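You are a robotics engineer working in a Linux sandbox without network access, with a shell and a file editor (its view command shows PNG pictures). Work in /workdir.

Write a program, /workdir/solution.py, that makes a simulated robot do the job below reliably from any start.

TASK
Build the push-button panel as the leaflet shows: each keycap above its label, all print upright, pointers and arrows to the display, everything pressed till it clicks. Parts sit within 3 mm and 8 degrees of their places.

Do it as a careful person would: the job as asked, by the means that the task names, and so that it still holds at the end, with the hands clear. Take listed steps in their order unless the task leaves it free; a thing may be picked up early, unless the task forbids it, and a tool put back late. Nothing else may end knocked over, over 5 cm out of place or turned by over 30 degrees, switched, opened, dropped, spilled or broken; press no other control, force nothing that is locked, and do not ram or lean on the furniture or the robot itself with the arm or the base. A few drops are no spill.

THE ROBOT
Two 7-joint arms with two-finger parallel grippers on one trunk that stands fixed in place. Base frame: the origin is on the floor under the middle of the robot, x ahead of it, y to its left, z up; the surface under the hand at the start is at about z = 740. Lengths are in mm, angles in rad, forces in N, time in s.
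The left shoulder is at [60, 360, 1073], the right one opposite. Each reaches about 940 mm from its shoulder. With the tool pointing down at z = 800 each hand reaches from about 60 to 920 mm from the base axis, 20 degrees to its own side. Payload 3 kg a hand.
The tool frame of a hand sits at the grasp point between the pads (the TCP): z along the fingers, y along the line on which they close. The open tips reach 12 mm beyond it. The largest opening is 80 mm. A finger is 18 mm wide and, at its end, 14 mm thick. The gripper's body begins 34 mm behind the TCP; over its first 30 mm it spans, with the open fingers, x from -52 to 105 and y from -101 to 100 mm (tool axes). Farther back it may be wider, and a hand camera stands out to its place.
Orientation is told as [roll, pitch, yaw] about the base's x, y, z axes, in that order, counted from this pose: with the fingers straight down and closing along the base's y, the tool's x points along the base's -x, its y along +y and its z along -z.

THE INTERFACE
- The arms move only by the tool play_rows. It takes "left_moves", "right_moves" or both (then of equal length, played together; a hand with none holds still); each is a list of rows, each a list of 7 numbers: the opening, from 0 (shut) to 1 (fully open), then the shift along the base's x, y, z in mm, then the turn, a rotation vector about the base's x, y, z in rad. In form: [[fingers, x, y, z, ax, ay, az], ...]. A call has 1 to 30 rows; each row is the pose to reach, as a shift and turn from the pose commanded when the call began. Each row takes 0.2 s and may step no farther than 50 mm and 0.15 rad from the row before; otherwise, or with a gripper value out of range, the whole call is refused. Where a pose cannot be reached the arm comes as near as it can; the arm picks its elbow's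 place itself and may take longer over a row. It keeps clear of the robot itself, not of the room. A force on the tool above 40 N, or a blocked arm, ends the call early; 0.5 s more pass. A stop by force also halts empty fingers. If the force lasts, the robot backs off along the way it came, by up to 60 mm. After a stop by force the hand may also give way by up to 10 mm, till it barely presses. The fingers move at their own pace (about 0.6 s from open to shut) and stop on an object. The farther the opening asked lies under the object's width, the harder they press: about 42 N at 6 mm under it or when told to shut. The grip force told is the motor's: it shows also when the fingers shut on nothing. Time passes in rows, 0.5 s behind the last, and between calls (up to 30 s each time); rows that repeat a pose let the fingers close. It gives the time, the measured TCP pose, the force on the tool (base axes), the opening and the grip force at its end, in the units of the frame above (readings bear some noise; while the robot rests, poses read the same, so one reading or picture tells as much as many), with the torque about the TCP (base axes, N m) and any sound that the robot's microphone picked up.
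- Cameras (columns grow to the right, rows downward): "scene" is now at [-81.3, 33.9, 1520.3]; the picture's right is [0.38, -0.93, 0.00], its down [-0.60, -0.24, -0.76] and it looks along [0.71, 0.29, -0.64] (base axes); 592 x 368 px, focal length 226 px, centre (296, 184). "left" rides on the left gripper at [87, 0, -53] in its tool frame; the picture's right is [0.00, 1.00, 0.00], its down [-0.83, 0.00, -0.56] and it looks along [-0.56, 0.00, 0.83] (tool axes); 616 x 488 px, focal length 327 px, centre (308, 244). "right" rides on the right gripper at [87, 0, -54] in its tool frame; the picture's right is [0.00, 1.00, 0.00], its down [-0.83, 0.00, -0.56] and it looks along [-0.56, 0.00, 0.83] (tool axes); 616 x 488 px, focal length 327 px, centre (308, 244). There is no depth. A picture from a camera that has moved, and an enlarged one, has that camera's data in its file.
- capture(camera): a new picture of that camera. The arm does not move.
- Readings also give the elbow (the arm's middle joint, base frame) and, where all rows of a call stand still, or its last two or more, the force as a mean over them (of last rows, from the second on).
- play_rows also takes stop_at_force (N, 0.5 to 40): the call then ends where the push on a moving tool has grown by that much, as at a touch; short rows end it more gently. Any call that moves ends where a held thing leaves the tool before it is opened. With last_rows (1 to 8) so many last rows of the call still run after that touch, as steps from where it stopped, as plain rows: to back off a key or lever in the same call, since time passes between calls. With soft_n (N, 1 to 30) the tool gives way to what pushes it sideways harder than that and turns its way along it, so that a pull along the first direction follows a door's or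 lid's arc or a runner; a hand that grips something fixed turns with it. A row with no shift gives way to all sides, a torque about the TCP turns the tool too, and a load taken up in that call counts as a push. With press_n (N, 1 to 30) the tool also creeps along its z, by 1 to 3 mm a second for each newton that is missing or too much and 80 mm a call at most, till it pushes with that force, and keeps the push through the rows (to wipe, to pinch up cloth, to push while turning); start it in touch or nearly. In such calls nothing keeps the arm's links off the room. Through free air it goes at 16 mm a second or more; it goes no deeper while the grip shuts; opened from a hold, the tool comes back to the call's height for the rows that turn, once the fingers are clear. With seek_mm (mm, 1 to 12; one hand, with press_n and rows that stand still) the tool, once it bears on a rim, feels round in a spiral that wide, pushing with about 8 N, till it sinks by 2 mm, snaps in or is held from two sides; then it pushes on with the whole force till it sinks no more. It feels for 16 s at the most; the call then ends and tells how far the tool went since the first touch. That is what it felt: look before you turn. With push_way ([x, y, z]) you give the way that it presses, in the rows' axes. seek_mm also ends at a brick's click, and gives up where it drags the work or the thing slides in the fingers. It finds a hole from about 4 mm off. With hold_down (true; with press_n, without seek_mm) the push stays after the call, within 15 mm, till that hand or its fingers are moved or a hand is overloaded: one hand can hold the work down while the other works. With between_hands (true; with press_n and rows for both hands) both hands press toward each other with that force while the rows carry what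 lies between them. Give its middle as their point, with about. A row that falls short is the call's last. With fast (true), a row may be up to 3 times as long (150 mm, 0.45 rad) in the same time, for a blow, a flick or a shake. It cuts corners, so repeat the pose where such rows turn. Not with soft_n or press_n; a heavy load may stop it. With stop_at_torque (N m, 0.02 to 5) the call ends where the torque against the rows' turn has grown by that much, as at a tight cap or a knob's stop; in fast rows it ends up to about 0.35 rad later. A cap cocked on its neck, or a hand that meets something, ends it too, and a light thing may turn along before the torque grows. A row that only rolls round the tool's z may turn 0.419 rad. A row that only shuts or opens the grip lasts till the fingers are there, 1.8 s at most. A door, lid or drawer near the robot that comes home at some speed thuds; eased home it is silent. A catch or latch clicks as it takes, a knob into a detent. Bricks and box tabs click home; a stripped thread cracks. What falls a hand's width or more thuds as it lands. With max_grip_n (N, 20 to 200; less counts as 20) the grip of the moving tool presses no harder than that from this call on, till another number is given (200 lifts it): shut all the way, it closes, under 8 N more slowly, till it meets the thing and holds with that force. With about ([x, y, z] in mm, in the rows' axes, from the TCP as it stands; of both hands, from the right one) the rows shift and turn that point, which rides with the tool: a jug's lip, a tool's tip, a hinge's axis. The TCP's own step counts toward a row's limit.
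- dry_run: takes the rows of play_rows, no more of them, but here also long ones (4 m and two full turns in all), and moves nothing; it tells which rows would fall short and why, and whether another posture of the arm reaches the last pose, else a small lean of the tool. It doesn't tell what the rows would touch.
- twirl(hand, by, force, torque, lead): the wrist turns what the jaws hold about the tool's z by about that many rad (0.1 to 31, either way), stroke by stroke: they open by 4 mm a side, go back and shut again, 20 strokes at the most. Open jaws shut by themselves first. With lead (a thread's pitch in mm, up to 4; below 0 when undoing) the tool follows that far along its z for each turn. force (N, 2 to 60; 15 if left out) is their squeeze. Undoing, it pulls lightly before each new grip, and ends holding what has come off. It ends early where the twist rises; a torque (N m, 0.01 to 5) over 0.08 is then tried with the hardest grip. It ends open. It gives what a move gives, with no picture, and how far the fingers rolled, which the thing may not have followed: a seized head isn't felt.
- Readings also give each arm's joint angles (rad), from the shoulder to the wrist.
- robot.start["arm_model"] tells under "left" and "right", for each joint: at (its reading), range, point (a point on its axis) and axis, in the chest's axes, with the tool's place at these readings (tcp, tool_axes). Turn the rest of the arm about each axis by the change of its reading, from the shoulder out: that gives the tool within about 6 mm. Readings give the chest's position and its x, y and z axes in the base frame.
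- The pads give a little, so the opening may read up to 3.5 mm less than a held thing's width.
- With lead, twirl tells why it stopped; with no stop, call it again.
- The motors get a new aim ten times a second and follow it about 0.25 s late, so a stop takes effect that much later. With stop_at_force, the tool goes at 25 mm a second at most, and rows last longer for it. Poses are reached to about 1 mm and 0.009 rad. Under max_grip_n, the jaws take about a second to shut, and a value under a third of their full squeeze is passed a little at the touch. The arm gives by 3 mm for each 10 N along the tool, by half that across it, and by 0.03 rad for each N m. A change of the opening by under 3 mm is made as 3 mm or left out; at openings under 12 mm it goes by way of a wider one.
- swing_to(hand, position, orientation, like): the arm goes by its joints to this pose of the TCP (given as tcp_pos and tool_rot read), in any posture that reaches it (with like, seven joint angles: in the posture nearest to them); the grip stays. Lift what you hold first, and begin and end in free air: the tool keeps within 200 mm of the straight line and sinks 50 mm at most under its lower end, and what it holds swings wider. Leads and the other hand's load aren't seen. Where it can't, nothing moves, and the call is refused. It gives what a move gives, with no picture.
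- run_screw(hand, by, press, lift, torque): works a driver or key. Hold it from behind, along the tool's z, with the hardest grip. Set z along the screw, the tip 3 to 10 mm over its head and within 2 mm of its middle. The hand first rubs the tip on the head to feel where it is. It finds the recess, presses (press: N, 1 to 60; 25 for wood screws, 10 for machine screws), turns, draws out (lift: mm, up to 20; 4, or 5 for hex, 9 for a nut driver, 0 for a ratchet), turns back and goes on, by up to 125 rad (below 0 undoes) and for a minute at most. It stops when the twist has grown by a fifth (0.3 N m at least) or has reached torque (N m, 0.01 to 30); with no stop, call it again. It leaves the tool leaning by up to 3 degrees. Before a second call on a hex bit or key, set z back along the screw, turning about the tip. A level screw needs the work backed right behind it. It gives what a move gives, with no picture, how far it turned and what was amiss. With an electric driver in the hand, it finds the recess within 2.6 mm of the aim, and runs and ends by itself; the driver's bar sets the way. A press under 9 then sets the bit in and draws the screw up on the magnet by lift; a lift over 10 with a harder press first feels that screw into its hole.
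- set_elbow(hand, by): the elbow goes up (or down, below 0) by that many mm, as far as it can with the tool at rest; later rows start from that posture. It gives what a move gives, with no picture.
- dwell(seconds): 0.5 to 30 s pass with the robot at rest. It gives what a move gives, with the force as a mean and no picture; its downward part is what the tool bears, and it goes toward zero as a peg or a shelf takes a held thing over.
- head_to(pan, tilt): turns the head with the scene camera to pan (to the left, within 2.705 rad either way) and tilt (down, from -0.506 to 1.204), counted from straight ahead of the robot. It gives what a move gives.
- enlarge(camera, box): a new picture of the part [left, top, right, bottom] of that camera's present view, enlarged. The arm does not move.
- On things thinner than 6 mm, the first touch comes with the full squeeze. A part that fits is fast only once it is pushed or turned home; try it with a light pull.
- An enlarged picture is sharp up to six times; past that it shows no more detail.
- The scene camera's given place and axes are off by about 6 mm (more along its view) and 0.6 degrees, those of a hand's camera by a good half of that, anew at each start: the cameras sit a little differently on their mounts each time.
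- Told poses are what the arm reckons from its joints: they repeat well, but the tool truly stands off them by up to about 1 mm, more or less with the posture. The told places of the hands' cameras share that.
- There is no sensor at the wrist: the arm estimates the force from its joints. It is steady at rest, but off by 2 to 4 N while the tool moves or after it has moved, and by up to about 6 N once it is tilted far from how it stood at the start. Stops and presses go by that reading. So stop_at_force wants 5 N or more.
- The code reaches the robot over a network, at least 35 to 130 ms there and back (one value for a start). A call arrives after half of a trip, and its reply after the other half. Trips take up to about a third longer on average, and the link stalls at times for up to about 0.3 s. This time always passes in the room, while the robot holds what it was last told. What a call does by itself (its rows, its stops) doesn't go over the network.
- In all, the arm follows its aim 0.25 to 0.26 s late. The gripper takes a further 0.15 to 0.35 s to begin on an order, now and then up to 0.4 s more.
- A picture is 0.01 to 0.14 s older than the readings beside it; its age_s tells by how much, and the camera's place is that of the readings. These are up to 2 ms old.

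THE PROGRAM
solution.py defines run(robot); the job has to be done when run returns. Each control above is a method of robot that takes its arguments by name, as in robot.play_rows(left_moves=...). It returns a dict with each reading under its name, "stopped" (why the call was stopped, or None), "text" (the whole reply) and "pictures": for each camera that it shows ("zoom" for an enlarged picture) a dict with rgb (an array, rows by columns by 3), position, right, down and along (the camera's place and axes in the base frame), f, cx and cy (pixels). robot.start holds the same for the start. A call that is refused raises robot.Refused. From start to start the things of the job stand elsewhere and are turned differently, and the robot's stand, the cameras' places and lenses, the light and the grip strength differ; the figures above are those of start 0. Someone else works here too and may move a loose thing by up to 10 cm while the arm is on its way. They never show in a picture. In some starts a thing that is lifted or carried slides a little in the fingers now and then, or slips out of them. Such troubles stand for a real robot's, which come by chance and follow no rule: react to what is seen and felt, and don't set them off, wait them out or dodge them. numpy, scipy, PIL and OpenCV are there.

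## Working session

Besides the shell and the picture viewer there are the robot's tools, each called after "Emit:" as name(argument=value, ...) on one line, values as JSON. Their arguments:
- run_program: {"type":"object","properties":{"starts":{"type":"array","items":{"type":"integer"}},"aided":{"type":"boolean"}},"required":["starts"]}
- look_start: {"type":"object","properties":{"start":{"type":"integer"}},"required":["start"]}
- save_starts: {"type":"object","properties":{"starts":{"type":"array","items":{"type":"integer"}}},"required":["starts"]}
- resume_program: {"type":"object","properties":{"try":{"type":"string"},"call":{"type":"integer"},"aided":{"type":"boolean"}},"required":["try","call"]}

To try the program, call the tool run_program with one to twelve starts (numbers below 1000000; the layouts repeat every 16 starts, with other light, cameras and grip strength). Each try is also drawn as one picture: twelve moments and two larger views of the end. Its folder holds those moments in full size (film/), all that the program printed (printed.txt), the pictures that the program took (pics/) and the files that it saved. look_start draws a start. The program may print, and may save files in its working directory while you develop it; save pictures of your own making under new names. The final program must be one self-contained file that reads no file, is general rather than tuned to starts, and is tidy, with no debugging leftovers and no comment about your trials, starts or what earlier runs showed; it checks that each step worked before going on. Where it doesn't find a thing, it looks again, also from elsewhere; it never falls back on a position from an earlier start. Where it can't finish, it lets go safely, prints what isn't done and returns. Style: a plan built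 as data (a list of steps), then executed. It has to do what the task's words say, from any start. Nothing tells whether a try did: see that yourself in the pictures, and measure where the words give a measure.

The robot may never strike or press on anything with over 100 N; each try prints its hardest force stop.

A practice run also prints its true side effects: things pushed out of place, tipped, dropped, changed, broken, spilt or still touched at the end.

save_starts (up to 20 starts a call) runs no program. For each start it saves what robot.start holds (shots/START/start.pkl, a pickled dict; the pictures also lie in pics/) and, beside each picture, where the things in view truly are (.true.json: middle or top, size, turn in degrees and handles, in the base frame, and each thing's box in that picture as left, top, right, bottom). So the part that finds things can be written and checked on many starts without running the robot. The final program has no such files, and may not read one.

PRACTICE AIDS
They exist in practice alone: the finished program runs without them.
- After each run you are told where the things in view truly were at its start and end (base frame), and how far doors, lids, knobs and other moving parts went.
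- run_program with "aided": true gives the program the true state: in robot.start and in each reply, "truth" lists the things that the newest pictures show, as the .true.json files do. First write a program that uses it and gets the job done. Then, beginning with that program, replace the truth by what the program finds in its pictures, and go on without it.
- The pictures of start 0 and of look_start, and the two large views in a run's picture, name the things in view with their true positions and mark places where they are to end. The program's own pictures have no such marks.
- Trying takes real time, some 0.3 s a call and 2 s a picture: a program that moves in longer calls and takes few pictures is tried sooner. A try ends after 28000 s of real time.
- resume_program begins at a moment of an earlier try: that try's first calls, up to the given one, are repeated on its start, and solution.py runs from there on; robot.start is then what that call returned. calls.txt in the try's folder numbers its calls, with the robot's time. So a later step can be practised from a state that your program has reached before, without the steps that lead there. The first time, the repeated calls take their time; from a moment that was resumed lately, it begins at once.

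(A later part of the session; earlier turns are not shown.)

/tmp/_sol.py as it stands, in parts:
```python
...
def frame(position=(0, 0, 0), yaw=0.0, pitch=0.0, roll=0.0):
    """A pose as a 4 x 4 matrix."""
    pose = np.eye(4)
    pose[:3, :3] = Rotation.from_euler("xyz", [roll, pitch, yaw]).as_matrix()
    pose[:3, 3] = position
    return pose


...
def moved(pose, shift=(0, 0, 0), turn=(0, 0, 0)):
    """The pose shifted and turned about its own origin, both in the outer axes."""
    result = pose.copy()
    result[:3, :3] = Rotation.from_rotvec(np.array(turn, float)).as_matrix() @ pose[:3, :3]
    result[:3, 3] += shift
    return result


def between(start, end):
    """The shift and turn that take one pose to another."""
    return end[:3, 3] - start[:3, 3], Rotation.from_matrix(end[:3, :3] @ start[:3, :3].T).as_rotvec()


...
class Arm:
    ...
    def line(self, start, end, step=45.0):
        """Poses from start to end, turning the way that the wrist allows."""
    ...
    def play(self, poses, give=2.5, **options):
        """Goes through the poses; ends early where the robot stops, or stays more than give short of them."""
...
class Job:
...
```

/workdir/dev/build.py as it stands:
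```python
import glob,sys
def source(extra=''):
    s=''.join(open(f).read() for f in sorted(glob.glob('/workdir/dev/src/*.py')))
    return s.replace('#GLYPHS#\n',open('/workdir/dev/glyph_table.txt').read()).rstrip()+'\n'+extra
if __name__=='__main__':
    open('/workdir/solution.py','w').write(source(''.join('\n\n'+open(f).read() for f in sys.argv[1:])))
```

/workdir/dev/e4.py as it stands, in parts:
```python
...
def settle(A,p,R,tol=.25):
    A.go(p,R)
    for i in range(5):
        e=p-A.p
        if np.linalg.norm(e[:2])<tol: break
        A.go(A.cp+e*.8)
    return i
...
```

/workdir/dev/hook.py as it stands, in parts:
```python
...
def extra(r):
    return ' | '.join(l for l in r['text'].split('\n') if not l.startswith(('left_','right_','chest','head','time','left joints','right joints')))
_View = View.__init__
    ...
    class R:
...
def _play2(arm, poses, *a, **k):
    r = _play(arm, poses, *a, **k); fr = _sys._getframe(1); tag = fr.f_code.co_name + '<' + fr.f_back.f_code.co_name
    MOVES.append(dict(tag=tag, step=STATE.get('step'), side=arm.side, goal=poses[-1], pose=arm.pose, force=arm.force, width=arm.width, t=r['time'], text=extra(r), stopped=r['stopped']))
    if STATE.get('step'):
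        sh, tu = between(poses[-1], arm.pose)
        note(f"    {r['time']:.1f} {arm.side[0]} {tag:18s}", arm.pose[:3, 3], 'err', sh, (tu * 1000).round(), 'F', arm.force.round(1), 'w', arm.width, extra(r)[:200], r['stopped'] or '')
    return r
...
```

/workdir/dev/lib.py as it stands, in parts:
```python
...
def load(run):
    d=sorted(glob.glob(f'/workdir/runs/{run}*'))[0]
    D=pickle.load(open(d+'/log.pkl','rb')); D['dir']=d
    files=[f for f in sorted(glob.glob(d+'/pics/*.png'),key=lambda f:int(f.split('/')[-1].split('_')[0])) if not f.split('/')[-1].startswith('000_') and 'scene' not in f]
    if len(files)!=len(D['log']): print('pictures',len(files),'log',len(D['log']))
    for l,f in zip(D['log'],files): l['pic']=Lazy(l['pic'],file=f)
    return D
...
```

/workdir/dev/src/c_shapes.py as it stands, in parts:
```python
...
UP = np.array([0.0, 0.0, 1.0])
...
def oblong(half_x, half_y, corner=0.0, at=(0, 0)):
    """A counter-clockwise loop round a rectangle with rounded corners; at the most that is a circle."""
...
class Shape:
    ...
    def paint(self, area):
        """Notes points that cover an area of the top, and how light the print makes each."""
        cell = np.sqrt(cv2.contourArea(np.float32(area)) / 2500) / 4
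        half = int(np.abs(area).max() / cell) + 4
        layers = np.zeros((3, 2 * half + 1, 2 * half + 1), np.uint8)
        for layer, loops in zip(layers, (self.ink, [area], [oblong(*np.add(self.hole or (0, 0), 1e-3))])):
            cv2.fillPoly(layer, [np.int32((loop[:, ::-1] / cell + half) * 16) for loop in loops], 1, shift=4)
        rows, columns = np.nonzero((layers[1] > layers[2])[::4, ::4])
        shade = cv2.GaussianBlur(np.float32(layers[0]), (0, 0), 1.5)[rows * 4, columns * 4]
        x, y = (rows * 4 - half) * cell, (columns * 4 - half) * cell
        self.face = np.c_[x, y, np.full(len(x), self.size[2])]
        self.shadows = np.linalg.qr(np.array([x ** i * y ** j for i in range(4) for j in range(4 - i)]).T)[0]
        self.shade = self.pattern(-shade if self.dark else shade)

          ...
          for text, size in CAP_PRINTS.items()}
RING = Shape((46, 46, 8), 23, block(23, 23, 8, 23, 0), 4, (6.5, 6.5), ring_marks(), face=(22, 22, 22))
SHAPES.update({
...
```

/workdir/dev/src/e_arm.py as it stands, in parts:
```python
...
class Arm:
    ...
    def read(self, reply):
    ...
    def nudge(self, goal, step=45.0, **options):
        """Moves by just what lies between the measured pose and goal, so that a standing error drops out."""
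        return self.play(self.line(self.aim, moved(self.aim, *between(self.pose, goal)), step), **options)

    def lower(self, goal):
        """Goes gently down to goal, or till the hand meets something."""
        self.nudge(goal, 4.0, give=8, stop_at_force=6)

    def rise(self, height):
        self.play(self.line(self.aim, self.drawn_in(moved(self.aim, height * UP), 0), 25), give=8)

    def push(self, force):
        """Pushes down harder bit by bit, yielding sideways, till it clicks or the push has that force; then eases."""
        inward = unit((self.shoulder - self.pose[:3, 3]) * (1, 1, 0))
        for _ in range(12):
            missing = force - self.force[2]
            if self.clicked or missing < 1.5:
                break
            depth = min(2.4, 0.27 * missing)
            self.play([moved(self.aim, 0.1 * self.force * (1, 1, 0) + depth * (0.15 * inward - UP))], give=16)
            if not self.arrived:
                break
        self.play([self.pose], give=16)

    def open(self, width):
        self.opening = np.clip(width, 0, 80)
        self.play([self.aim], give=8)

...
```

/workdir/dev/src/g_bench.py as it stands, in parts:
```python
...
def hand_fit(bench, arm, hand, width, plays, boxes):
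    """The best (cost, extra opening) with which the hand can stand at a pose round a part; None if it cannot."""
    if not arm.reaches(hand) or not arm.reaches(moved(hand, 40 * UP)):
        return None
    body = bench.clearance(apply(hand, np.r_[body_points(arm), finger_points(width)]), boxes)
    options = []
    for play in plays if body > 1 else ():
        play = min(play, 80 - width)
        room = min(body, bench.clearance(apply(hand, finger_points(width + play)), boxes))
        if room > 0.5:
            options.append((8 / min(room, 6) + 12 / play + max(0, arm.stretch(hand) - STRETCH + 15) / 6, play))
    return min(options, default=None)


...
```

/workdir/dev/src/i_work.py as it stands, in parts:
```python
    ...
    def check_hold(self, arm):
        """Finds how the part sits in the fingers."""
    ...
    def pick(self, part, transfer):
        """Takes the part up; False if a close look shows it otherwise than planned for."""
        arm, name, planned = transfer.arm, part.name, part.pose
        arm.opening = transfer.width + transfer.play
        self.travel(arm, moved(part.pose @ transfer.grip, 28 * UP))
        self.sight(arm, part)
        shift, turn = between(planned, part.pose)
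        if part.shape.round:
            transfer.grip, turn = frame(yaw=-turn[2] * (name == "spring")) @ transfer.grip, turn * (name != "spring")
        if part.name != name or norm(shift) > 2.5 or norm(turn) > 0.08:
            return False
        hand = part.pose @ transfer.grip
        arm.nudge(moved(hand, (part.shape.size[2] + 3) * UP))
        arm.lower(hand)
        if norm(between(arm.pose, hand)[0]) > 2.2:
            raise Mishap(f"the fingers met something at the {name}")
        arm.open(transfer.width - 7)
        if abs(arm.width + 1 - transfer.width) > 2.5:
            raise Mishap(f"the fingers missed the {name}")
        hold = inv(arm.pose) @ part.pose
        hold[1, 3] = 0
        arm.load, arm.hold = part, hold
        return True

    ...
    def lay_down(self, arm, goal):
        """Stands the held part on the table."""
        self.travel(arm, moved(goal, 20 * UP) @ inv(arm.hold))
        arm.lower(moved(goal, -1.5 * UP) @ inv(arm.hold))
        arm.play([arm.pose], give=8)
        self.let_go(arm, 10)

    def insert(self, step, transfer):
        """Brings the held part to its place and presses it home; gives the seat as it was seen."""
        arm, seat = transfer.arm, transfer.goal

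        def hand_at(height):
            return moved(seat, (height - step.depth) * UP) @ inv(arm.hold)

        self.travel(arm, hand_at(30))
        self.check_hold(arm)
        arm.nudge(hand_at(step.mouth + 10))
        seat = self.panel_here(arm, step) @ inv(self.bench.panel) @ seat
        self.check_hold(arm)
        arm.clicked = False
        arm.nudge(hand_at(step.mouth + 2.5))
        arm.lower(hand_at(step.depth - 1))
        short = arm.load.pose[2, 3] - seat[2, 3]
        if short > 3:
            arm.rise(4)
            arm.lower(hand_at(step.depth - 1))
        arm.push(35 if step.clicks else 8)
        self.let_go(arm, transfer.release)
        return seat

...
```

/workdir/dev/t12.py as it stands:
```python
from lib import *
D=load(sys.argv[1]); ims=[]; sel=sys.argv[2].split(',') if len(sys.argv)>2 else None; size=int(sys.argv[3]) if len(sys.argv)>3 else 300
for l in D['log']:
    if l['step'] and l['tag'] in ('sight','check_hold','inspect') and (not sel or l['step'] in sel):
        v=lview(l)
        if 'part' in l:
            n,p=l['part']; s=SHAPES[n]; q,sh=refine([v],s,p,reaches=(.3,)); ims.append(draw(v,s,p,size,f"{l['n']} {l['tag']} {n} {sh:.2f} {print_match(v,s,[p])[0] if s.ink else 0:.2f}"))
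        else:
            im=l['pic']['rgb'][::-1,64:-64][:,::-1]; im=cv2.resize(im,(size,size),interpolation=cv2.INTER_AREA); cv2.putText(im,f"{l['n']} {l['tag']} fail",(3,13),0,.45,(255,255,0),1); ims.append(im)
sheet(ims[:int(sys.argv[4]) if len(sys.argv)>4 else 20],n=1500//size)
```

View /workdir/pics/a.png

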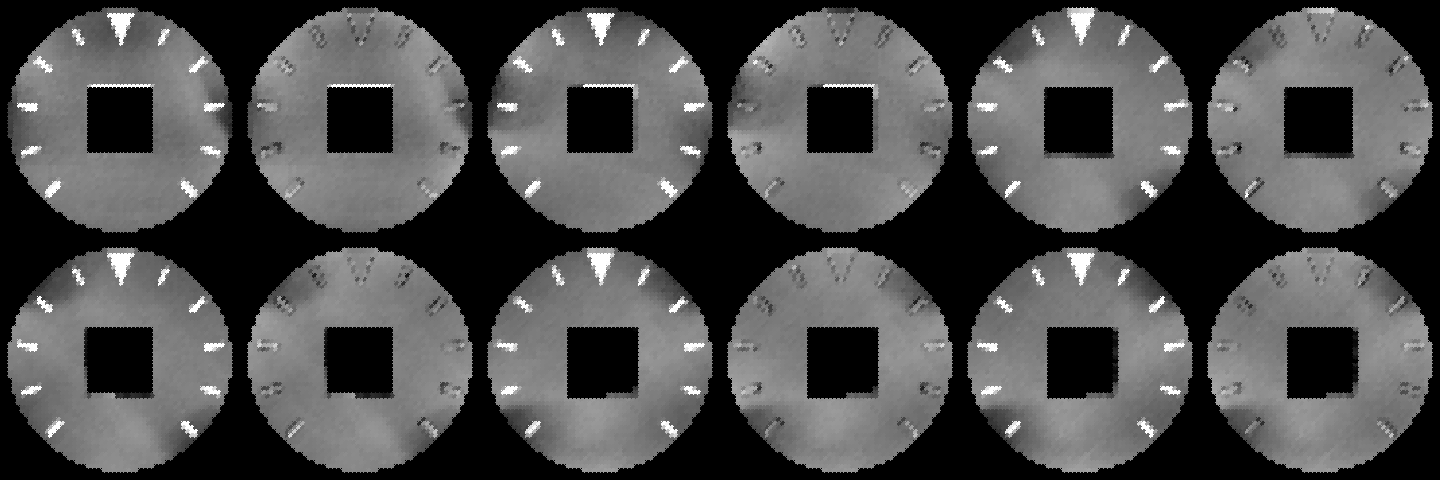

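```bash
cd /workdir/dev; python - <<'E'
p='src/c_shapes.py'; s=open(p).read()
s=s.replace("[oblong(*np.add(self.hole or (0, 0), 1e-3))]","[oblong(*np.add(self.hole, 3))] if self.hole else []")
s=s.replace("4, (6.5, 6.5), ring","4, (6.6, 6.6), ring")
open(p,'w').write(s)
p='src/e_arm.py'; s=open(p).read()
s=s.replace('''    def lower(self, goal):
        """Goes gently down to goal, or till the hand meets something."""
        self.nudge(goal, 4.0, give=8, stop_at_force=6)
''','''    def settle(self, goal):
        """Goes to goal as exactly as the joints allow."""
        for _ in range(4):
            self.nudge(goal)
            if norm(between(self.pose, goal)[0][:2]) < 0.3:
                break

    def lower(self, goal, step=2.0):
        """Goes gently down to goal, or till the hand meets something."""
        self.nudge(goal, step, give=8, stop_at_force=6)
''')
s=s.replace("depth = min(2.4, 0.27 * missing)","depth = min(3.0, 0.4 * missing)").replace("give=16","give=30")
open(p,'w').write(s)
p='src/i_work.py'; s=open(p).read()
s=s.replace('''        arm.nudge(hand_at(step.mouth + 2.5))
        arm.lower(hand_at(step.depth - 1))
        short = arm.load.pose[2, 3] - seat[2, 3]
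        if short > 3:
            arm.rise(4)
            arm.lower(hand_at(step.depth - 1))
        arm.push(35 if step.clicks else 8)
''','''        for offset in [(0, 0), (0, 0), (0.7, 0), (-0.7, 0), (0, 0.7), (0, -0.7)]:
            arm.settle(moved(hand_at(step.mouth + 2), (*offset, 0)))
            for _ in range(3):
                before = arm.load.pose[2, 3]
                arm.lower(moved(hand_at(step.depth - 1), (*offset, 0)))
                if arm.load.pose[2, 3] < seat[2, 3] + 2.5 or arm.load.pose[2, 3] > before - 0.3:
                    break
            if arm.load.pose[2, 3] < seat[2, 3] + 2.5:
                break
            arm.nudge(hand_at(step.mouth + 4))
            self.check_hold(arm)
        arm.push(33 if step.clicks else 6)
''')
s=s.replace("        arm.lower(hand)\n","        arm.lower(hand, 3.0)\n")
s=s.replace("arm.lower(moved(goal, -1.5 * UP) @ inv(arm.hold))","arm.nudge(moved(goal, 4 * UP) @ inv(arm.hold))\n        arm.lower(moved(goal, -1.5 * UP) @ inv(arm.hold), 1.5)")
open(p,'w').write(s)
p='src/g_bench.py'; s=open(p).read()
s=s.replace("options.append((8 / min(room, 6) + 12 / play","options.append((8 / min(room + 1, 6) + 8 / play")
open(p,'w').write(s)
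p='hook.py'; s=open(p).read()
s=s.replace("if not l.startswith(('left_',","if not l.startswith(('stop','left_',").replace("r['stopped'] or '')","(r['stopped'] or '')[:90].replace('the force on the tool ',''))")
open(p,'w').write(s)
E
cd ..; python dev/build.py dev/hook.py dev/e8.py; cd dev; python t10.py 011 | tail -18
```

```text
knob         [575. 163.] left [0. 0.] 12 6 6.5 True 30 25 0.5
knob         [473.  67.] left [0. 0.] 12 6 6.2 True 11 11 0.6
spring       [808. 253.] left [  0. -45.] 12 6 6.5 True 11 10 0.8
OPEN         [896. 402.] left [-17. 180.] 12 6 12.8 True 15 25 0.0
1            [ 467. -265.] left [  0. -90.] 12 6 6.2 True 12 18 0.1
2            [ 685. -169.] right [-9. 90.] 12 6 7.3 True 9 14 0.1
3            [ 557. -121.] right [ 0. 90.] 12 6 5.7 True 12 11 0.1
4            [534.  93.] right [0. 0.] 12 6 6.4 True 11 25 0.1
5            [577. -67.] left [  0. -90.] 12 2.4 10.8 True 12 12 0.1
6            [ 812. -142.] right [  0. 180.] 12 10 6.0 False 7 12 0.3
6            [489.   5.] right [ 0. 90.] 12 2.4 11.1 True 16 19 0.1
7            [ 582. -200.] left [0. 0.] 12 6 6.2 True 8 16 0.1
8            [ 872. -282.] right [-17.  90.] 12 2.4 15.0 True 21 20 0.0
9            [558.  -4.] right [ 0. 90.] 12 2.4 10.9 True 18 16 0.1
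STOP         [432. -33.] left [0. 0.] 12 6 6.1 True 12 12 0.1
0            [831. 120.] left [-9. 90.] 12 10 8.2 False 9 13 0.2
0            [514.   5.] left [  0. -90.] 12 2.4 10.8 True 28 14 0.1
START        [ 764. -188.] right [ 0. 90.] 12 2.4 10.7 True 8 8 0.1
```

Emit:
run_program(starts=[1,2])

```text
start 1: the program ran to its end; ended at 554 s after 583 calls; force stops 0; side effects: none; picture: runs/013_start1/film.png
truly, at the start (base frame, mm): time dial ring middle [816.0, 348.0, 744.0], turned 43.0 degrees; power dial ring middle [717.0, 282.0, 744.0], turned -147.0 degrees; button spring middle [809.0, 252.0, 746.0], turned 64.0 degrees; seven keycap middle [584.0, -198.0, 746.0], turned 158.0 degrees; start keycap middle [766.0, -187.0, 746.0], turned -136.0 degrees; two keycap middle [686.0, -169.0, 746.0], turned 175.0 degrees; four keycap middle [535.0, 93.0, 746.0], turned 67.0 degrees; nine keycap middle [559.0, -5.0, 746.0], turned 16.0 degrees; zero keycap middle [832.0, 119.0, 746.0], turned -158.0 degrees; stop keycap middle [433.0, -34.0, 746.0], turned -167.0 degrees; one keycap middle [469.0, -265.0, 746.0], turned 148.0 degrees; six keycap middle [813.0, -144.0, 746.0], turned 90.0 degrees; three keycap middle [559.0, -123.0, 746.0], turned -155.0 degrees; eight keycap middle [875.0, -281.0, 746.0], turned 135.0 degrees; five keycap middle [578.0, -69.0, 746.0], turned -165.0 degrees; pointer knob middle [474.0, 66.0, 749.0], turned -19.0 degrees
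truly, at the end (base frame, mm): time dial ring middle [716.0, 147.0, 764.0], turned -90.0 degrees; power dial ring middle [716.0, 87.0, 764.0], turned -90.0 degrees; button spring middle [658.0, 116.0, 766.0], turned 4.0 degrees; seven keycap middle [584.0, -198.0, 746.0], turned 158.0 degrees; start keycap middle [766.0, -187.0, 746.0], turned -136.0 degrees; two keycap middle [771.0, -5.0, 769.0], turned -90.0 degrees; four keycap middle [736.0, 31.0, 769.0], turned -91.0 degrees; nine keycap middle [560.0, 50.0, 746.0], turned 17.0 degrees; zero keycap middle [832.0, 119.0, 746.0], turned -158.0 degrees; stop keycap middle [433.0, -34.0, 746.0], turned -167.0 degrees; one keycap middle [771.0, 31.0, 769.0], turned -90.0 degrees; six keycap middle [813.0, -144.0, 746.0], turned 90.0 degrees; three keycap middle [771.0, -41.0, 769.0], turned -90.0 degrees; eight keycap middle [875.0, -281.0, 746.0], turned 135.0 degrees; five keycap middle [578.0, -69.0, 746.0], turned -165.0 degrees; pointer knob middle [716.0, 87.0, 778.0], turned -90.0 degrees
not done the 5 could not be fitted

start 2: the program ran to its end; ended at 210 s after 261 calls; force stops 0; side effects: none; picture: runs/013_start2/film.png
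truly, at the start (base frame, mm): time dial ring middle [447.0, 369.0, 744.0], turned -128.0 degrees; power dial ring middle [768.0, 387.0, 744.0], turned 65.0 degrees; button spring middle [444.0, 183.0, 746.0], turned 122.0 degrees; seven keycap middle [521.0, 18.0, 746.0], turned 5.0 degrees; start keycap middle [441.0, -74.0, 746.0], turned 79.0 degrees; two keycap middle [784.0, -133.0, 746.0], turned -117.0 degrees; four keycap middle [580.0, -52.0, 746.0], turned 105.0 degrees; nine keycap middle [834.0, -226.0, 746.0], turned -70.0 degrees; zero keycap middle [502.0, -205.0, 746.0], turned -100.0 degrees; stop keycap middle [789.0, -376.0, 746.0], turned -9.0 degrees; one keycap middle [483.0, -122.0, 746.0], turned 82.0 degrees; six keycap middle [689.0, -201.0, 746.0], turned 150.0 degrees; three keycap middle [462.0, -18.0, 746.0], turned -158.0 degrees; eight keycap middle [545.0, -227.0, 746.0], turned 127.0 degrees; five keycap middle [772.0, -319.0, 746.0], turned -29.0 degrees; pointer knob middle [927.0, 398.0, 749.0], turned -132.0 degrees
truly, at the end (base frame, mm): time dial ring middle [717.0, 147.0, 764.0], turned -90.0 degrees; power dial ring middle [716.0, 87.0, 764.0], turned -90.0 degrees; button spring middle [444.0, 183.0, 746.0], turned 122.0 degrees; seven keycap middle [521.0, 18.0, 746.0], turned 5.0 degrees; start keycap middle [441.0, -74.0, 746.0], turned 79.0 degrees; four keycap middle [580.0, -52.0, 746.0], turned 105.0 degrees; nine keycap middle [834.0, -226.0, 746.0], turned -70.0 degrees; zero keycap middle [502.0, -205.0, 746.0], turned -100.0 degrees; stop keycap middle [789.0, -376.0, 746.0], turned -9.0 degrees; one keycap middle [483.0, -122.0, 746.0], turned 82.0 degrees; six keycap middle [689.0, -201.0, 746.0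], turned 150.0 degrees; three keycap middle [462.0, -18.0, 746.0], turned -158.0 degrees; eight keycap middle [545.0, -227.0, 746.0], turned 127.0 degrees; five keycap middle [772.0, -319.0, 746.0], turned -29.0 degrees; pointer knob middle [927.0, 398.0, 749.0], turned -132.0 degrees; pointer knob middle [693.0, 340.0, 749.0], turned 2.0 degrees
not done the knob could not be fitted
```

```bash
cd /workdir; cat > dev/brief.sh <<'E'
#!/bin/bash
grep -v "^    " /workdir/runs/$1/notes.txt | grep -v "^  ! \(pick\|attempt\|insert\)" | sed 's/np.float64//; s/  */ /g; s/\[ /[/g' | cut -c1-170
E
chmod +x dev/brief.sh; dev/brief.sh 013_start1 | sed -n '/== blue/,$p' | head -120; dev/brief.sh 013_start2 | sed -n '/== knob/,$p' | head -20
```

```text
== blue ring 30
plan_transfer blue ring [815.31 347.33 739.84] [-0. -0. 133.] ('left', '[0. 0. 13.6] [0. 0. 150.]', 12, 6, (6.9), True)
sight blue ring [816.45 347.57 739.84] [-0. -0. 133.]
pick True [-0.46 0. -14.36] [0.2 0.2 -150.3]
check_hold [-0.56 -0.01 -14.18] [0.3 0.3 -150.2]
panel_here [0.03 -0.17 -0. ] [0.1 -0. 0.4]
check_hold [-0.71 -0. -14.05] [0.3 0.3 -150.2]
inspect [-0.05 -1.09 0.35] [0.2 0.2 0.2] 0.29 silent
== orange ring 30
plan_transfer orange ring [716.16 280.86 739.84] [0. -0. -56.8] ('left', '[0. 0. 13.6] [0. 0. 45.]', 12, 6, (6.8), True)
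sight orange ring [716.65 281.39 739.84] [0. -0. -57.]
pick True [0.24 0. -14.66] [0. -0.2 -45.1]
check_hold [0.07 -0.06 -14.53] [0.1 -0.3 -45.1]
panel_here [-0.25 -0.63 0.23] [1.1 -0.2 3.5]
check_hold [0. -0.06 -14.46] [0.2 -0.3 -45.1]
inspect [-0.32 0.17 0.04] [0.1 -0.2 -0. ] 0.3 silent
== knob 31
plan_transfer knob [577.98 160.72 739.84] [-0. 0. -177.] ('left', '[0. 0. 13.6] [0. 0. 0.]', 12, 6, (6.5), True)
sight knob [577.91 160.69 739.84] [-0. -0. -177.8]
pick True [0.43 0. -13.35] [-0. -0.2 0.4]
check_hold [-0.01 -0.03 -13.34] [0. -0.3 0.4]
panel_here [-0.24 -0.48 0.1 ] [-0.1 0.2 2.2]
check_hold [-0.03 -0.03 -13.32] [-0. -0.4 0.4]
check_hold [-0. -0.03 -13.31] [-0. -0.3 0.4]
inspect [-0.24 -0.18 -0.13] [0.2 -0.5 0. ] 0.32 CLICK
== knob 31
plan_transfer knob [473.59 66.24 739.84] [0. 0. 70.9] ('left', '[0. 0. 13.6] [0. 0. 0.]', 12, 6, (6.2), True)
sight knob [472.96 64.69 739.84] [-0. 0. 71.2]
pick True [-0.28 0. -13.96] [-0. 0. -0.1]
check_hold [-0.03 -0. -13.97] [0. 0. -0.]
panel_here [0.7 -0.56 0.19] [0.3 -0.4 1.5]
check_hold [-0.01 0. -14.01] [0. -0. -0.]
check_hold [0.04 -0.03 -14. ] [0. -0. -0.2]
check_hold [0.1 -0.03 -13.97] [0. -0. -0.3]
check_hold [0.14 -0.03 -13.97] [0. 0. -0.2]
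check_hold [0.14 -0.02 -13.9 ] [0. -0. -0.3]
check_hold [0.17 0.03 -13.88] [0. -0. -0.2]
check_hold [0.26 0.04 -13.79] [0. -0.2 -0.4]
inspect [-0.63 0.69 -0.2 ] [-0.2 -0.7 -0.2] 0.33 CLICK
== spring 32
plan_transfer spring [808.95 252.34 739.84] [0. -0. -18.5] ('left', '[0. 0. 13.6] [0. 0. -45.]', 12, 6, (6.6), True)
sight spring [808.55 250.99 739.84] [-0. 0. 13.2]
pick True [-0.31 0. -13.25] [0.1 0.2 76.4]
check_hold [-0.32 -0.12 -13.26] [0.1 0.2 76.4]
panel_here [0.47 0.69 0.38] [-1.2 0.5 -0.8]
check_hold [-0.48 -0.22 -13.25] [0. 0.2 76.4]
check_hold [-0.47 -0.07 -13.23] [-0. 0.2 76.4]
check_hold [-0.69 0.01 -13.21] [-0. 0.2 76.4]
check_hold [-1. -0.13 -13.22] [-0.1 0.2 76.4]
check_hold [-1.3 -0.2 -13.22] [-0. 0.2 76.4]
check_hold [-1.67 -0.19 -13.24] [0. 0.2 76.4]
check_hold [-1.65 -0.24 -13.26] [0. 0.2 76.4]
inspect [0.01 2.17 6.84] [0.8 -0. -0.1] -0.09 silent
== OPEN 33
plan_transfer OPEN [895.84 400.77 739.84] [0. -0. 154.1] ('left', '[0. 0. 15.72] [0. -17.2 180. ]', 12, 6, (12.9), True)
 ! sight Mishap('the OPEN is no longer there')
plan_transfer OPEN [895.32 400.89 739.84] [0. -0. 154.2] ('left', '[0. 0. 15.72] [0. -17.2 180. ]', 12, 6, (12.8), True)
 ! sight Mishap('the OPEN is no longer there')
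plan_transfer OPEN [896.53 402.29 739.84] [-0. -0. 154.2] ('left', '[0. 0. 16.32] [0. -25.8 180. ]', 12, 10, (10.8), False)
sight OPEN [897.63 399.4 739.84] [0. -0. 155.9]
pick False False
plan_transfer OPEN [897.63 399.4 739.84] [0. -0. 155.9] ('left', '[0. 0. 16.32] [0. -25.8 180. ]', 12, 10, (10.8), False)
sight OPEN [897.29 399.27 739.84] [-0. 0. 155.3]
pick True [-6.78 0. -14.77] [0.4 -25.7 -180. ]
plan_transfer OPEN [490.24 5.1 742.45] [0.3 0.1 134.8] ('right', '[0. 0. 13.6] [0. 0. 90.]', 12, 6, (6.3), True)
sight OPEN [487.24 7.41 739.84] [0. 0. 135.1]
pick False False
plan_transfer OPEN [487.24 7.41 739.84] [0. 0. 135.1] ('right', '[0. 0. 13.6] [0. 0. 90.]', 12, 6, (6.3), True)
sight OPEN [487.25 7.41 739.84] [0. 0. 134.9]
pick True [-0.72 0. -13.33] [0. -0.3 -90. ]
check_hold [-0.1 -0.31 -13.18] [0.1 -0.3 -90.1]
panel_here [0.43 0.06 0.01] [-0. 0. -0.]
check_hold [-0.29 -0.33 -13.07] [0.1 -0.3 -90. ]
inspect [1.08 -0.19 0.05] [-0. -0.1 -0.1] 0.33 CLICK
== 1 43
plan_transfer 1 [466.18 -263.13 739.84] [0. 0. -121.9] ('left', '[0. 0. 13.6] [0. 0. -90.]', 12, 6, (6.2), True)
sight 1 [468.61 -264.9 739.84] [0. 0. -121.5]
pick False False
plan_transfer 1 [468.61 -264.9 739.84] [0. 0. -121.5] ('left', '[0. 0. 13.6] [0. 0. -90.]', 12, 6, (6.2), True)
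sight 1 [468.53 -264.8 739.84] [0. 0. -121.7]
pick True [0.03 0. -13.86] [-0.3 0. 90.1]
check_hold [-0.21 0.07 -13.8 ] [-0.3 -0. 90.2]
panel_here [0.67 -0.1 0.07] [-0.9 0.6 0.2]
check_hold [-0.27 0.07 -13.76] [-0.2 -0. 90.2]
inspect [-1.2 -0.25 -0.34] [0.2 -0.3 0. ] 0.34 CLICK
== 2 43
plan_transfer 2 [685.64 -168.93 739.84] [-0. 0. -94.6] ('right', '[0. 0. 14.81] [0. -8.6 90. ]', 12, 6, (7.5), True)
sight 2 [684.96 -169.75 739.84] [-0. 0. -94.6]
pick True [-1.54 0. -14.26] [-8.6 0.2 -90.1]
check_hold [-1.77 -0.25 -14.23] [-8.6 0.2 -90.1]
panel_here [-0.46 0.01 0.33] [0.5 0.6 1.4]
check_hold [-1.78 -0.24 -14.21] [-8.5 0.2 -90.1]
inspect [-0.06 -0.38 -0.27] [0.1 0. 0.1] 0.34 CLICK
== 3 44
plan_transfer 3 [558.8 -122.7 739.84] [-0. 0. -64.4] ('right', '[0. 0. 13.6] [0. 0. 90.]', 12, 6, (5.7), True)
sight 3 [557.56 -122.76 739.84] [-0. 0. -65.3]
pick True [0.07 0. -13.73] [-0.1 0. -89.9]
check_hold [-0.03 -0.3 -13.74] [-0.2 0. -89.9]
panel_here [0.03 -0.08 0.04] [0. 0.1 0.5]
check_hold [0.03 -0.29 -13.77] [-0.2 0. -90. ]
check_hold [0.06 -0.29 -13.79] [-0.2 0. -89.9]
inspect [-0.75 -0.46 -0.55] [-0.2 0. 0.3] 0.34 CLICK
== 4 44
plan_transfer 4 [535.07 92.67 739.84] [0. -0. 157.3] ('right', '[0. 0. 13.6] [0. 0. 0.]', 12, 6, (6.4), True)
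sight 4 [535.64 93.11 739.84] [0. 0. 157.5]
pick True [0.78 0. -13.23] [0. 0.1 0. ]
check_hold [0.46 -0.26 -13.22] [0. 0.2 0.6]
panel_here [-0.34 -0.16 -0.09] [0.7 0.3 0.2]
check_hold [0.46 -0.26 -13.22] [0. 0.2 0.7]
check_hold [0.43 -0.26 -13.21] [-0. 0.3 0.8]
inspect [-0.32 0.09 0.2 ] [0.3 0.6 -0.5] 0.33 CLICK
== 5 44
plan_transfer 5 [578.35 -68.6 739.84] [-0. 0. -74.7] None
plan_transfer 5 [578.35 -68.6 739.84] [-0. 0. -74.7] None
plan_transfer 5 [578.35 -68.6 739.84] [-0. 0. -74.7] None
plan_transfer 5 [578.35 -68.6 739.84] [-0. 0. -74.7] None
plan_transfer 5 [578.35 -68.6 739.84] [-0. 0. -74.7] None
plan_transfer 5 [578.35 -68.6 739.84] [-0. 0. -74.7] None
plan_transfer 5 [578.35 -68.6 739.84] [-0. 0. -74.7] None
plan_transfer 5 [578.35 -68.6 739.84] [-0. 0. -74.7] None
== knob 40
plan_transfer knob [924.42 398.24 741.25] [-0. -0. -39.8] None
plan_transfer knob [924.42 398.24 741.25] [-0. -0. -39.8] None
plan_transfer knob [924.42 398.24 741.25] [-0. -0. -39.8] None
plan_transfer knob [924.42 398.24 741.25] [-0. -0. -39.8] None
plan_transfer knob [924.42 398.24 741.25] [-0. -0. -39.8] None
plan_transfer knob [924.42 398.24 741.25] [-0. -0. -39.8] None
plan_transfer knob [924.42 398.24 741.25] [-0. -0. -39.8] None
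plan_transfer knob [924.42 398.24 741.25] [-0. -0. -39.8] None
```

```bash
cd /workdir; cat > dev/full.sh <<'E'
#!/bin/bash
awk -v n="$2" -v k="${3:-1}" '/^== /{on=0; if ($0 ~ "^== " n " ") {c++; if (c==k) on=1}} on' /workdir/runs/$1/notes.txt | sed 's/np.float64//; s/  */ /g; s/\[ /[/g; s/(left hand)//; s/(right hand)//; s/: changed by as much.*//' | cut -c1-170
E
chmod +x dev/full.sh; dev/full.sh 013_start1 knob 2 | sed -n '9,60p'; dev/full.sh 013_start1 spring | sed -n '9,30p;48,70p'; cd dev; python t12.py 013_start1 spring,OPEN 250 24
```

```text
 249.5 l follow<g [716.1 86.2 802.9] err [0.17 0.12 -0.9 ] [-9. -0. -6.] F [-1.7 -0.2 -0.6] w 29.4 
check_hold [-0.03 -0. -13.97] [0. 0. -0.]
 250.3 l nudge<insert [715.8 86.1 801.2] err [0.29 0.13 -0.52] [-7. 0. -7.] F [-0.8 -0.3 1.3] w 29.4 
panel_here [0.7 -0.56 0.19] [0.3 -0.4 1.5]
check_hold [-0.01 0. -14.01] [0. -0. -0.]
 251.2 l nudge<settle [716.4 85.1 793.9] err [0.33 -0.29 0.34] [-5. -2. -2.] F [0.1 -0.9 -0.2] w 29.4 
 252.0 l nudge<settle [716.1 86.4 792.7] err [0.07 0.59 0. ] [-4. -2. -5.] F [0.2 -0.8 -1. ] w 29.4 
 252.7 l nudge<settle [717.3 85.4 792.5] err [1.01 0.46 -0.53] [-3. -2. -8.] F [-0.7 -0.1 -0.5] w 29.4 
 253.5 l nudge<settle [716.2 85.3 792.5] err [0.85 0.24 -1.07] [-2. -4. -3.] F [-0.7 -1.1 -0.7] w 29.4 
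 255.0 l nudge<lower [716.7 85.1 791.3] err [1.19 -0.18 8.69] [-1. -5. 1.] F [-1. 0.2 -0.5] w 29.4 stopped in row 4 
 256.2 l nudge<lower [716.5 85. 791.2] err [0.14 -0.52 9.66] [1. -2. 5.] F [-2.5 -0.2 -0.5] w 29.4 stopped in row 3 
 257.0 l nudge<insert [716.3 86. 794.7] err [-0.06 0.48 -0.34] [2. 5. -5.] F [-1.1 0.7 -1.1] w 29.4 
check_hold [0.04 -0.03 -14. ] [0. -0. -0.2]
 257.9 l nudge<settle [716.5 85. 793.8] err [0.13 -0.08 0.43] [3. 3. -3.] F [-1.3 -1.1 -1.4] w 29.4 
 258.6 l nudge<settle [716.4 86.2 792.5] err [0.21 0.57 -0.1 ] [4. 0. -0.] F [-1.5 -1. -0.6] w 29.4 
 259.4 l nudge<settle [716. 84.8 792.8] err [-0.1 -0.19 -0.33] [-3. 3. -7.] F [-1. -1.7 -1. ] w 29.4 
 260.1 l nudge<settle [715.7 85.9 792.7] err [-0.72 0.16 -0.66] [0. 4. -3.] F [-0.1 -0.5 -2.1] w 29.4 
 261.4 l nudge<lower [716.8 86. 791.1] err [-0.23 0.6 8.91] [3. 6. -1.] F [-1.8 -0.8 -0.4] w 29.4 stopped in row 4 
 262.6 l nudge<lower [716.4 85.9 791.1] err [0.08 0.34 9.57] [3. 3. 3.] F [-0.7 -1.6 0.5] w 29.4 stopped in row 3 
 263.4 l nudge<insert [716. 86. 794.8] err [-0.32 0.44 -0.23] [-5. -6. -6.] F [-0.2 -1.7 -1.2] w 29.4 
check_hold [0.1 -0.03 -13.97] [0. -0. -0.3]
 264.2 l nudge<settle [717.3 85.8 793. ] err [0.03 0.7 -0.23] [-2. -4. -5.] F [-1.4 -0.7 -0.6] w 29.4 
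 265.1 l nudge<settle [717.1 84.5 793. ] err [0.18 -0.35 -0.23] [-4. -1. -3.] F [-2.1 -0.3 1.5] w 29.4 
 265.9 l nudge<settle [716.8 86.3 793.1] err [0.02 0.4 -0.13] [-9. 2. -1.] F [-1.3 -0.9 -0.8] w 29.4 
 266.6 l nudge<settle [716.5 85.1 793.1] err [-0.43 -0.05 -0.03] [-4. -3. 1.] F [-0.4 -0.2 -1.1] w 29.4 
 268.0 l nudge<lower [717.5 85. 791.1] err [0.11 -0.6 9.57] [-1. -8. -6.] F [-1.6 -0.6 -1.2] w 29.4 stopped in row 4 
 269.2 l nudge<lower [717. 84.8 791.2] err [0.05 -0.75 9.7 ] [3. -2. -0.] F [-0.7 -0.9 -1.4] w 29.4 stopped in row 3 
 270.0 l nudge<insert [716.3 86.1 794.8] err [0.05 0.55 -0.2 ] [3. -2. -0.] F [0.9 -0.7 -1.5] w 29.4 
check_hold [0.14 -0.03 -13.97] [0. 0. -0.2]
 270.8 l nudge<settle [715.6 85.1 793.1] err [0.14 0.1 -0.1 ] [-4. 4. 1.] F [0.7 -0.9 -0.2] w 29.4 
 271.6 l nudge<settle [715.4 86.1 792.7] err [0.04 0.64 -0.4 ] [0. 2. 1.] F [0.6 -1.3 -0.5] w 29.4 
 272.3 l nudge<settle [715.6 84.9 793.2] err [0.14 -0.01 -0.2 ] [4. 1. 2.] F [0.5 0.2 0.1] w 29.4 
 273.1 l nudge<settle [715.2 86. 793.2] err [-0.16 0.43 0.01] [-1. 0. 3.] F [0.5 1.5 1.1] w 29.4 
 274.5 l nudge<lower [715.4 86. 790.2] err [-0.26 0.88 8.71] [-6. -1. 4.] F [-0.9 0.1 0.4] w 29.4 stopped in row 4 
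 275.8 l nudge<lower [715.4 86. 790.1] err [-0.1 0.45 8.6 ] [-5. -1. 1.] F [-1.5 0.8 0.2] w 29.4 stopped in row 3 
 276.5 l nudge<insert [716.5 85.9 794.7] err [0.3 0.35 -0.3 ] [4. -2. -8.] F [-1.7 -0.8 -1.3] w 29.4 
check_hold [0.14 -0.02 -13.9 ] [0. -0. -0.3]
 277.4 l nudge<settle [715.6 86.1 793.1] err [-0.32 0.2 -0.13] [7. 5. -8.] F [-1. 0.1 -0.3] w 29.4 
 278.1 l nudge<settle [716.2 86. 793. ] err [-0.34 -0.04 -0.07] [2. 2. -9.] F [-1. -0.2 -0.2] w 29.4 
 279.6 l nudge<lower [717.1 85.8 791.1] err [0.55 -0.48 9.6 ] [-3. -1. -9.] F [-0.5 -0.9 -1.8] w 29.4 stopped in row 5 
 280.7 l nudge<lower [716.3 86.1 791.1] err [0.08 -0.14 9.67] [3. -2. -0.] F [-0.5 -0.4 0.4] w 29.4 stopped in row 3 
 281.5 l nudge<insert [716.4 85.3 794.3] err [0.18 -0.24 -0.63] [4. 7. 8.] F [-0.4 1.2 1.5] w 29.4 
check_hold [0.17 0.03 -13.88] [0. -0. -0.2]
 282.3 l nudge<settle [716.3 85. 793. ] err [0.3 -0.03 -0.55] [-1. 4. 8.] F [-0.3 1. -0.6] w 29.4 
 283.8 l nudge<lower [716.6 84.7 791.1] err [0.72 -0.12 9.14] [-6. 2. 8.] F [0.1 -0.5 1.1] w 29.4 stopped in row 5 
 285.0 l nudge<lower [715.1 85.9 789.6] err [-1.08 1.11 8.18] [-5. -0. 0.] F [0. -0.5 -0.4] w 29.4 stopped in row 3 
 286.1 l nudge<lower [715.1 85.2 788.6] err [-1.08 0.41 7.18] [4. -0. 0.] F [0.4 -1.4 -0.1] w 29.4 stopped in row 3 
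 286.8 l nudge<insert [716.3 85.3 794.3] err [0.12 -0.19 -0.62] [4. -0. 0.] F [-0.7 1.1 -1.6] w 29.4 
check_hold [0.26 0.04 -13.79] [0. -0.2 -0.4]
 287.7 l push<insert [716.5 86.1 792.4] err [0.8 0.33 0.48] [4. -0. 0.] F [-0.1 1.4 0.3] w 29.4 
 288.6 l push<insert [716.1 85.6 790.9] err [0.83 -0.49 1.98] [2. -2. 0.] F [-1.5 -0.3 3.2] w 29.4 
 289.4 l push<insert [715.6 85.8 790.4] err [0.89 -0.43 4.48] [3. -4. 0.] F [-1.3 2. 7. ] w 29.4 
 308.6 l follow<g [657.6 115.3 802.9] err [0.17 -0.49 -0.2 ] [3. 1. -1.] F [-0.3 -0.4 1.8] w 12.3 
check_hold [-0.32 -0.12 -13.26] [0.1 0.2 76.4]
 309.4 l nudge<insert [657.8 116.6 788.3] err [0.43 0.38 -0.01] [-4. -0. -3.] F [-0.2 0. -0.7] w 12.3 
panel_here [0.47 0.69 0.38] [-1.2 0.5 -0.8]
check_hold [-0.48 -0.22 -13.25] [0. 0.2 76.4]
 310.3 l nudge<settle [658.1 115.7 780.7] err [0.52 -0.15 0.21] [-0. -1. -3.] F [0.2 -0.1 -1.1] w 12.3 
 311.1 l nudge<settle [658. 115.8 780.2] err [0.51 -0.59 -0.08] [3. -2. -4.] F [0.1 0.3 -1.2] w 12.3 
 311.9 l nudge<settle [657.9 116.8 780.4] err [0.4 -0.02 -0.16] [-2. -1. -4.] F [-1.5 -0.4 -1.4] w 12.3 
 312.6 l nudge<settle [658. 116.1 780.3] err [0.39 -0.16 -0.35] [2. 0. -4.] F [0.1 0.8 -1.8] w 12.3 
 313.9 l nudge<lower [658.4 116.1 780.2] err [0.78 -0.29 7.37] [6. 1. -5.] F [0. 1.4 -1.7] w 12.3 stopped in row 3 
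 314.6 l nudge<insert [657.3 115.9 782.4] err [-0.71 -0.33 -0.09] [-4. 0. -0.] F [-0.3 1. -1.4] w 12.3 
check_hold [-0.47 -0.07 -13.23] [-0. 0.2 76.4]
 315.5 l nudge<settle [658.2 117.1 780.5] err [-0.39 0.46 -0.04] [-1. 2. -1.] F [-1.1 0.2 -0.3] w 12.3 
 316.2 l nudge<settle [658.2 115.9 780.8] err [-0.06 0.06 0.3 ] [1. 4. -1.] F [-0.3 -0.3 0. ] w 12.3 
 317.0 l nudge<settle [658.1 115.9 780.8] err [0.17 -0.34 0.64] [-4. 5. -2.] F [-0.4 -0.1 0.2] w 12.3 
 317.7 l nudge<settle [657.7 116.9 780.5] err [-0.01 0.25 0.68] [-3. 0. -2.] F [-0.1 -1.2 -0.2] w 12.3 
 319.0 l nudge<lower [657.9 116.7 780.4] err [0.02 0.65 8.63] [-2. -5. -3.] F [-0.7 -1. -0.9] w 12.3 stopped in row 4 
 319.8 l nudge<insert [657. 116.7 782.3] err [-0.87 0.4 -0.16] [0. 3. -0.] F [-2.5 0.1 -1. ] w 12.3 
check_hold [-0.69 0.01 -13.21] [-0. 0.2 76.4]
 320.6 l nudge<settle [658.9 115.3 780.5] err [-0.37 -0.46 -0.1 ] [1. 7. 1.] F [-1.3 1.6 -0.2] w 12.3 
 321.4 l nudge<settle [659. 116.6 780.6] err [0.24 -0.01 0.06] [1. 2. 2.] F [-2. 0.2 -0.8] w 12.3 
 322.1 l nudge<settle [657.7 116.3 780.6] err [-0.46 0.13 0.22] [1. 6. 1.] F [-1.3 -0.1 -1.5] w 12.3 
 335.1 l nudge<settle [657.3 114.1 780.7] err [-0.67 -0.21 -0.15] [-8. -4. -9.] F [-1. -0.4 -2.6] w 12.3 
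 336.4 l nudge<lower [657.8 113.9 780.4] err [-0.22 -0.84 7.78] [-7. -3. -8.] F [-0.9 0.9 -1.6] w 12.3 stopped in row 4 
 337.7 l nudge<lower [657.8 113.9 780.4] err [0.45 -0.62 7.93] [-5. -4. -0.] F [-1.3 1. -1.5] w 12.3 stopped in row 4 
 338.4 l nudge<insert [657.6 115.5 782.1] err [0.25 0.28 -0.37] [5. 4. -0.] F [-0.5 -0.1 -1.1] w 12.3 
check_hold [-1.65 -0.24 -13.26] [0. 0.2 76.4]
 339.3 l push<insert [657.1 116.3 780.2] err [0.19 0.93 0.57] [3. 4. -0.] F [-0.8 -1.1 1.9] w 12.3 
 340.0 l push<insert [657. 116.3 780.2] err [0.4 0.94 2.21] [3. 2. 2.] F [0.6 -1.1 3.9] w 12.3 
 340.8 l push<insert [657. 116.3 780.2] err [0.46 1. 3.05] [3. 2. 2.] F [-0.2 -0.7 6. ] w 12.3 
 341.5 l push<insert [656.9 117.6 780.5] err [-0.1 1.3 0.3] [9. 1. -1.] F [-0.3 -2.2 -0.2] w 12.3 
 343.2 l open<let_go [657. 117.6 780.5] err [0. 1.3 0.3] [9. 1. -1.] F [-0.3 -2.1 -1. ] w 19.3 
 344.2 l rise<let_go [656.4 117.3 807.6] err [-0.6 1. -0.6] [9. 1. -1.] F [0.8 0.3 -1.1] w 19.3 
inspect [0.01 2.17 6.84] [0.8 -0. -0.1] -0.09 silent
```

View /workdir/pics/a.png

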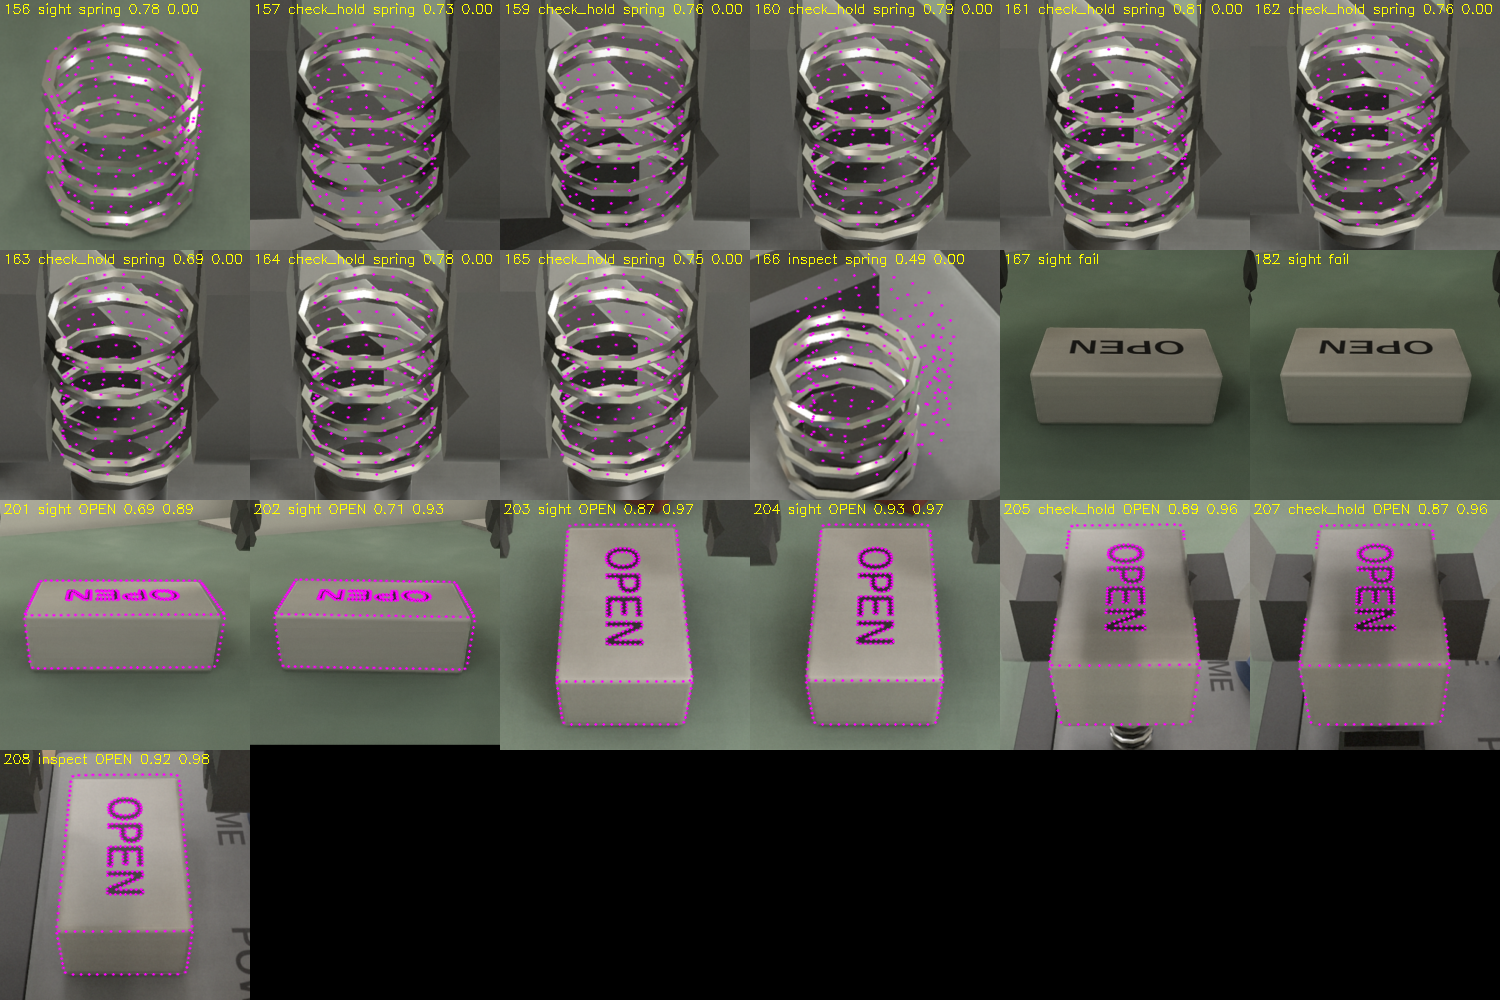

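```bash
cd /workdir; cat > dev/e9.py <<'E'
def run(robot):
    job = Job(robot); L, R = job.arms; out = {}
    R.play(R.line(R.aim, frame((400, -480, 1000))))
    base = frame((716, 86, 830), pi * 0.0)
    L.play(L.line(L.aim, base))
    def go(name, T, **k):
        r = L.play([T], **k); out.setdefault(name, []).append((T, L.pose, r['left_joint angles'], L.force))
    for ax in range(3):
        for v in list(np.arange(0, 3.01, .15)) + list(np.arange(3, -.01, -.15)):
            go('xyz'[ax], moved(base, np.eye(3)[ax] * v))
    for k in range(10): go('still', base)
    for k in range(6):
        robot.dwell(seconds=1.0); go('dwell', base)
    for k in range(10):
        go('up', moved(base, 3 * UP)); go('down', base)
    for k in range(10):
        go('up10', moved(base, 12 * UP)); go('down10', base)
    for k in range(8):
        go('side', moved(base, (0, 3 * (-1) ** k, 0))); go('back', base)
    pickle.dump(out, open('out.pkl', 'wb'))
E
python dev/build.py dev/hook.py dev/e9.py
```

```text
(no output)
```

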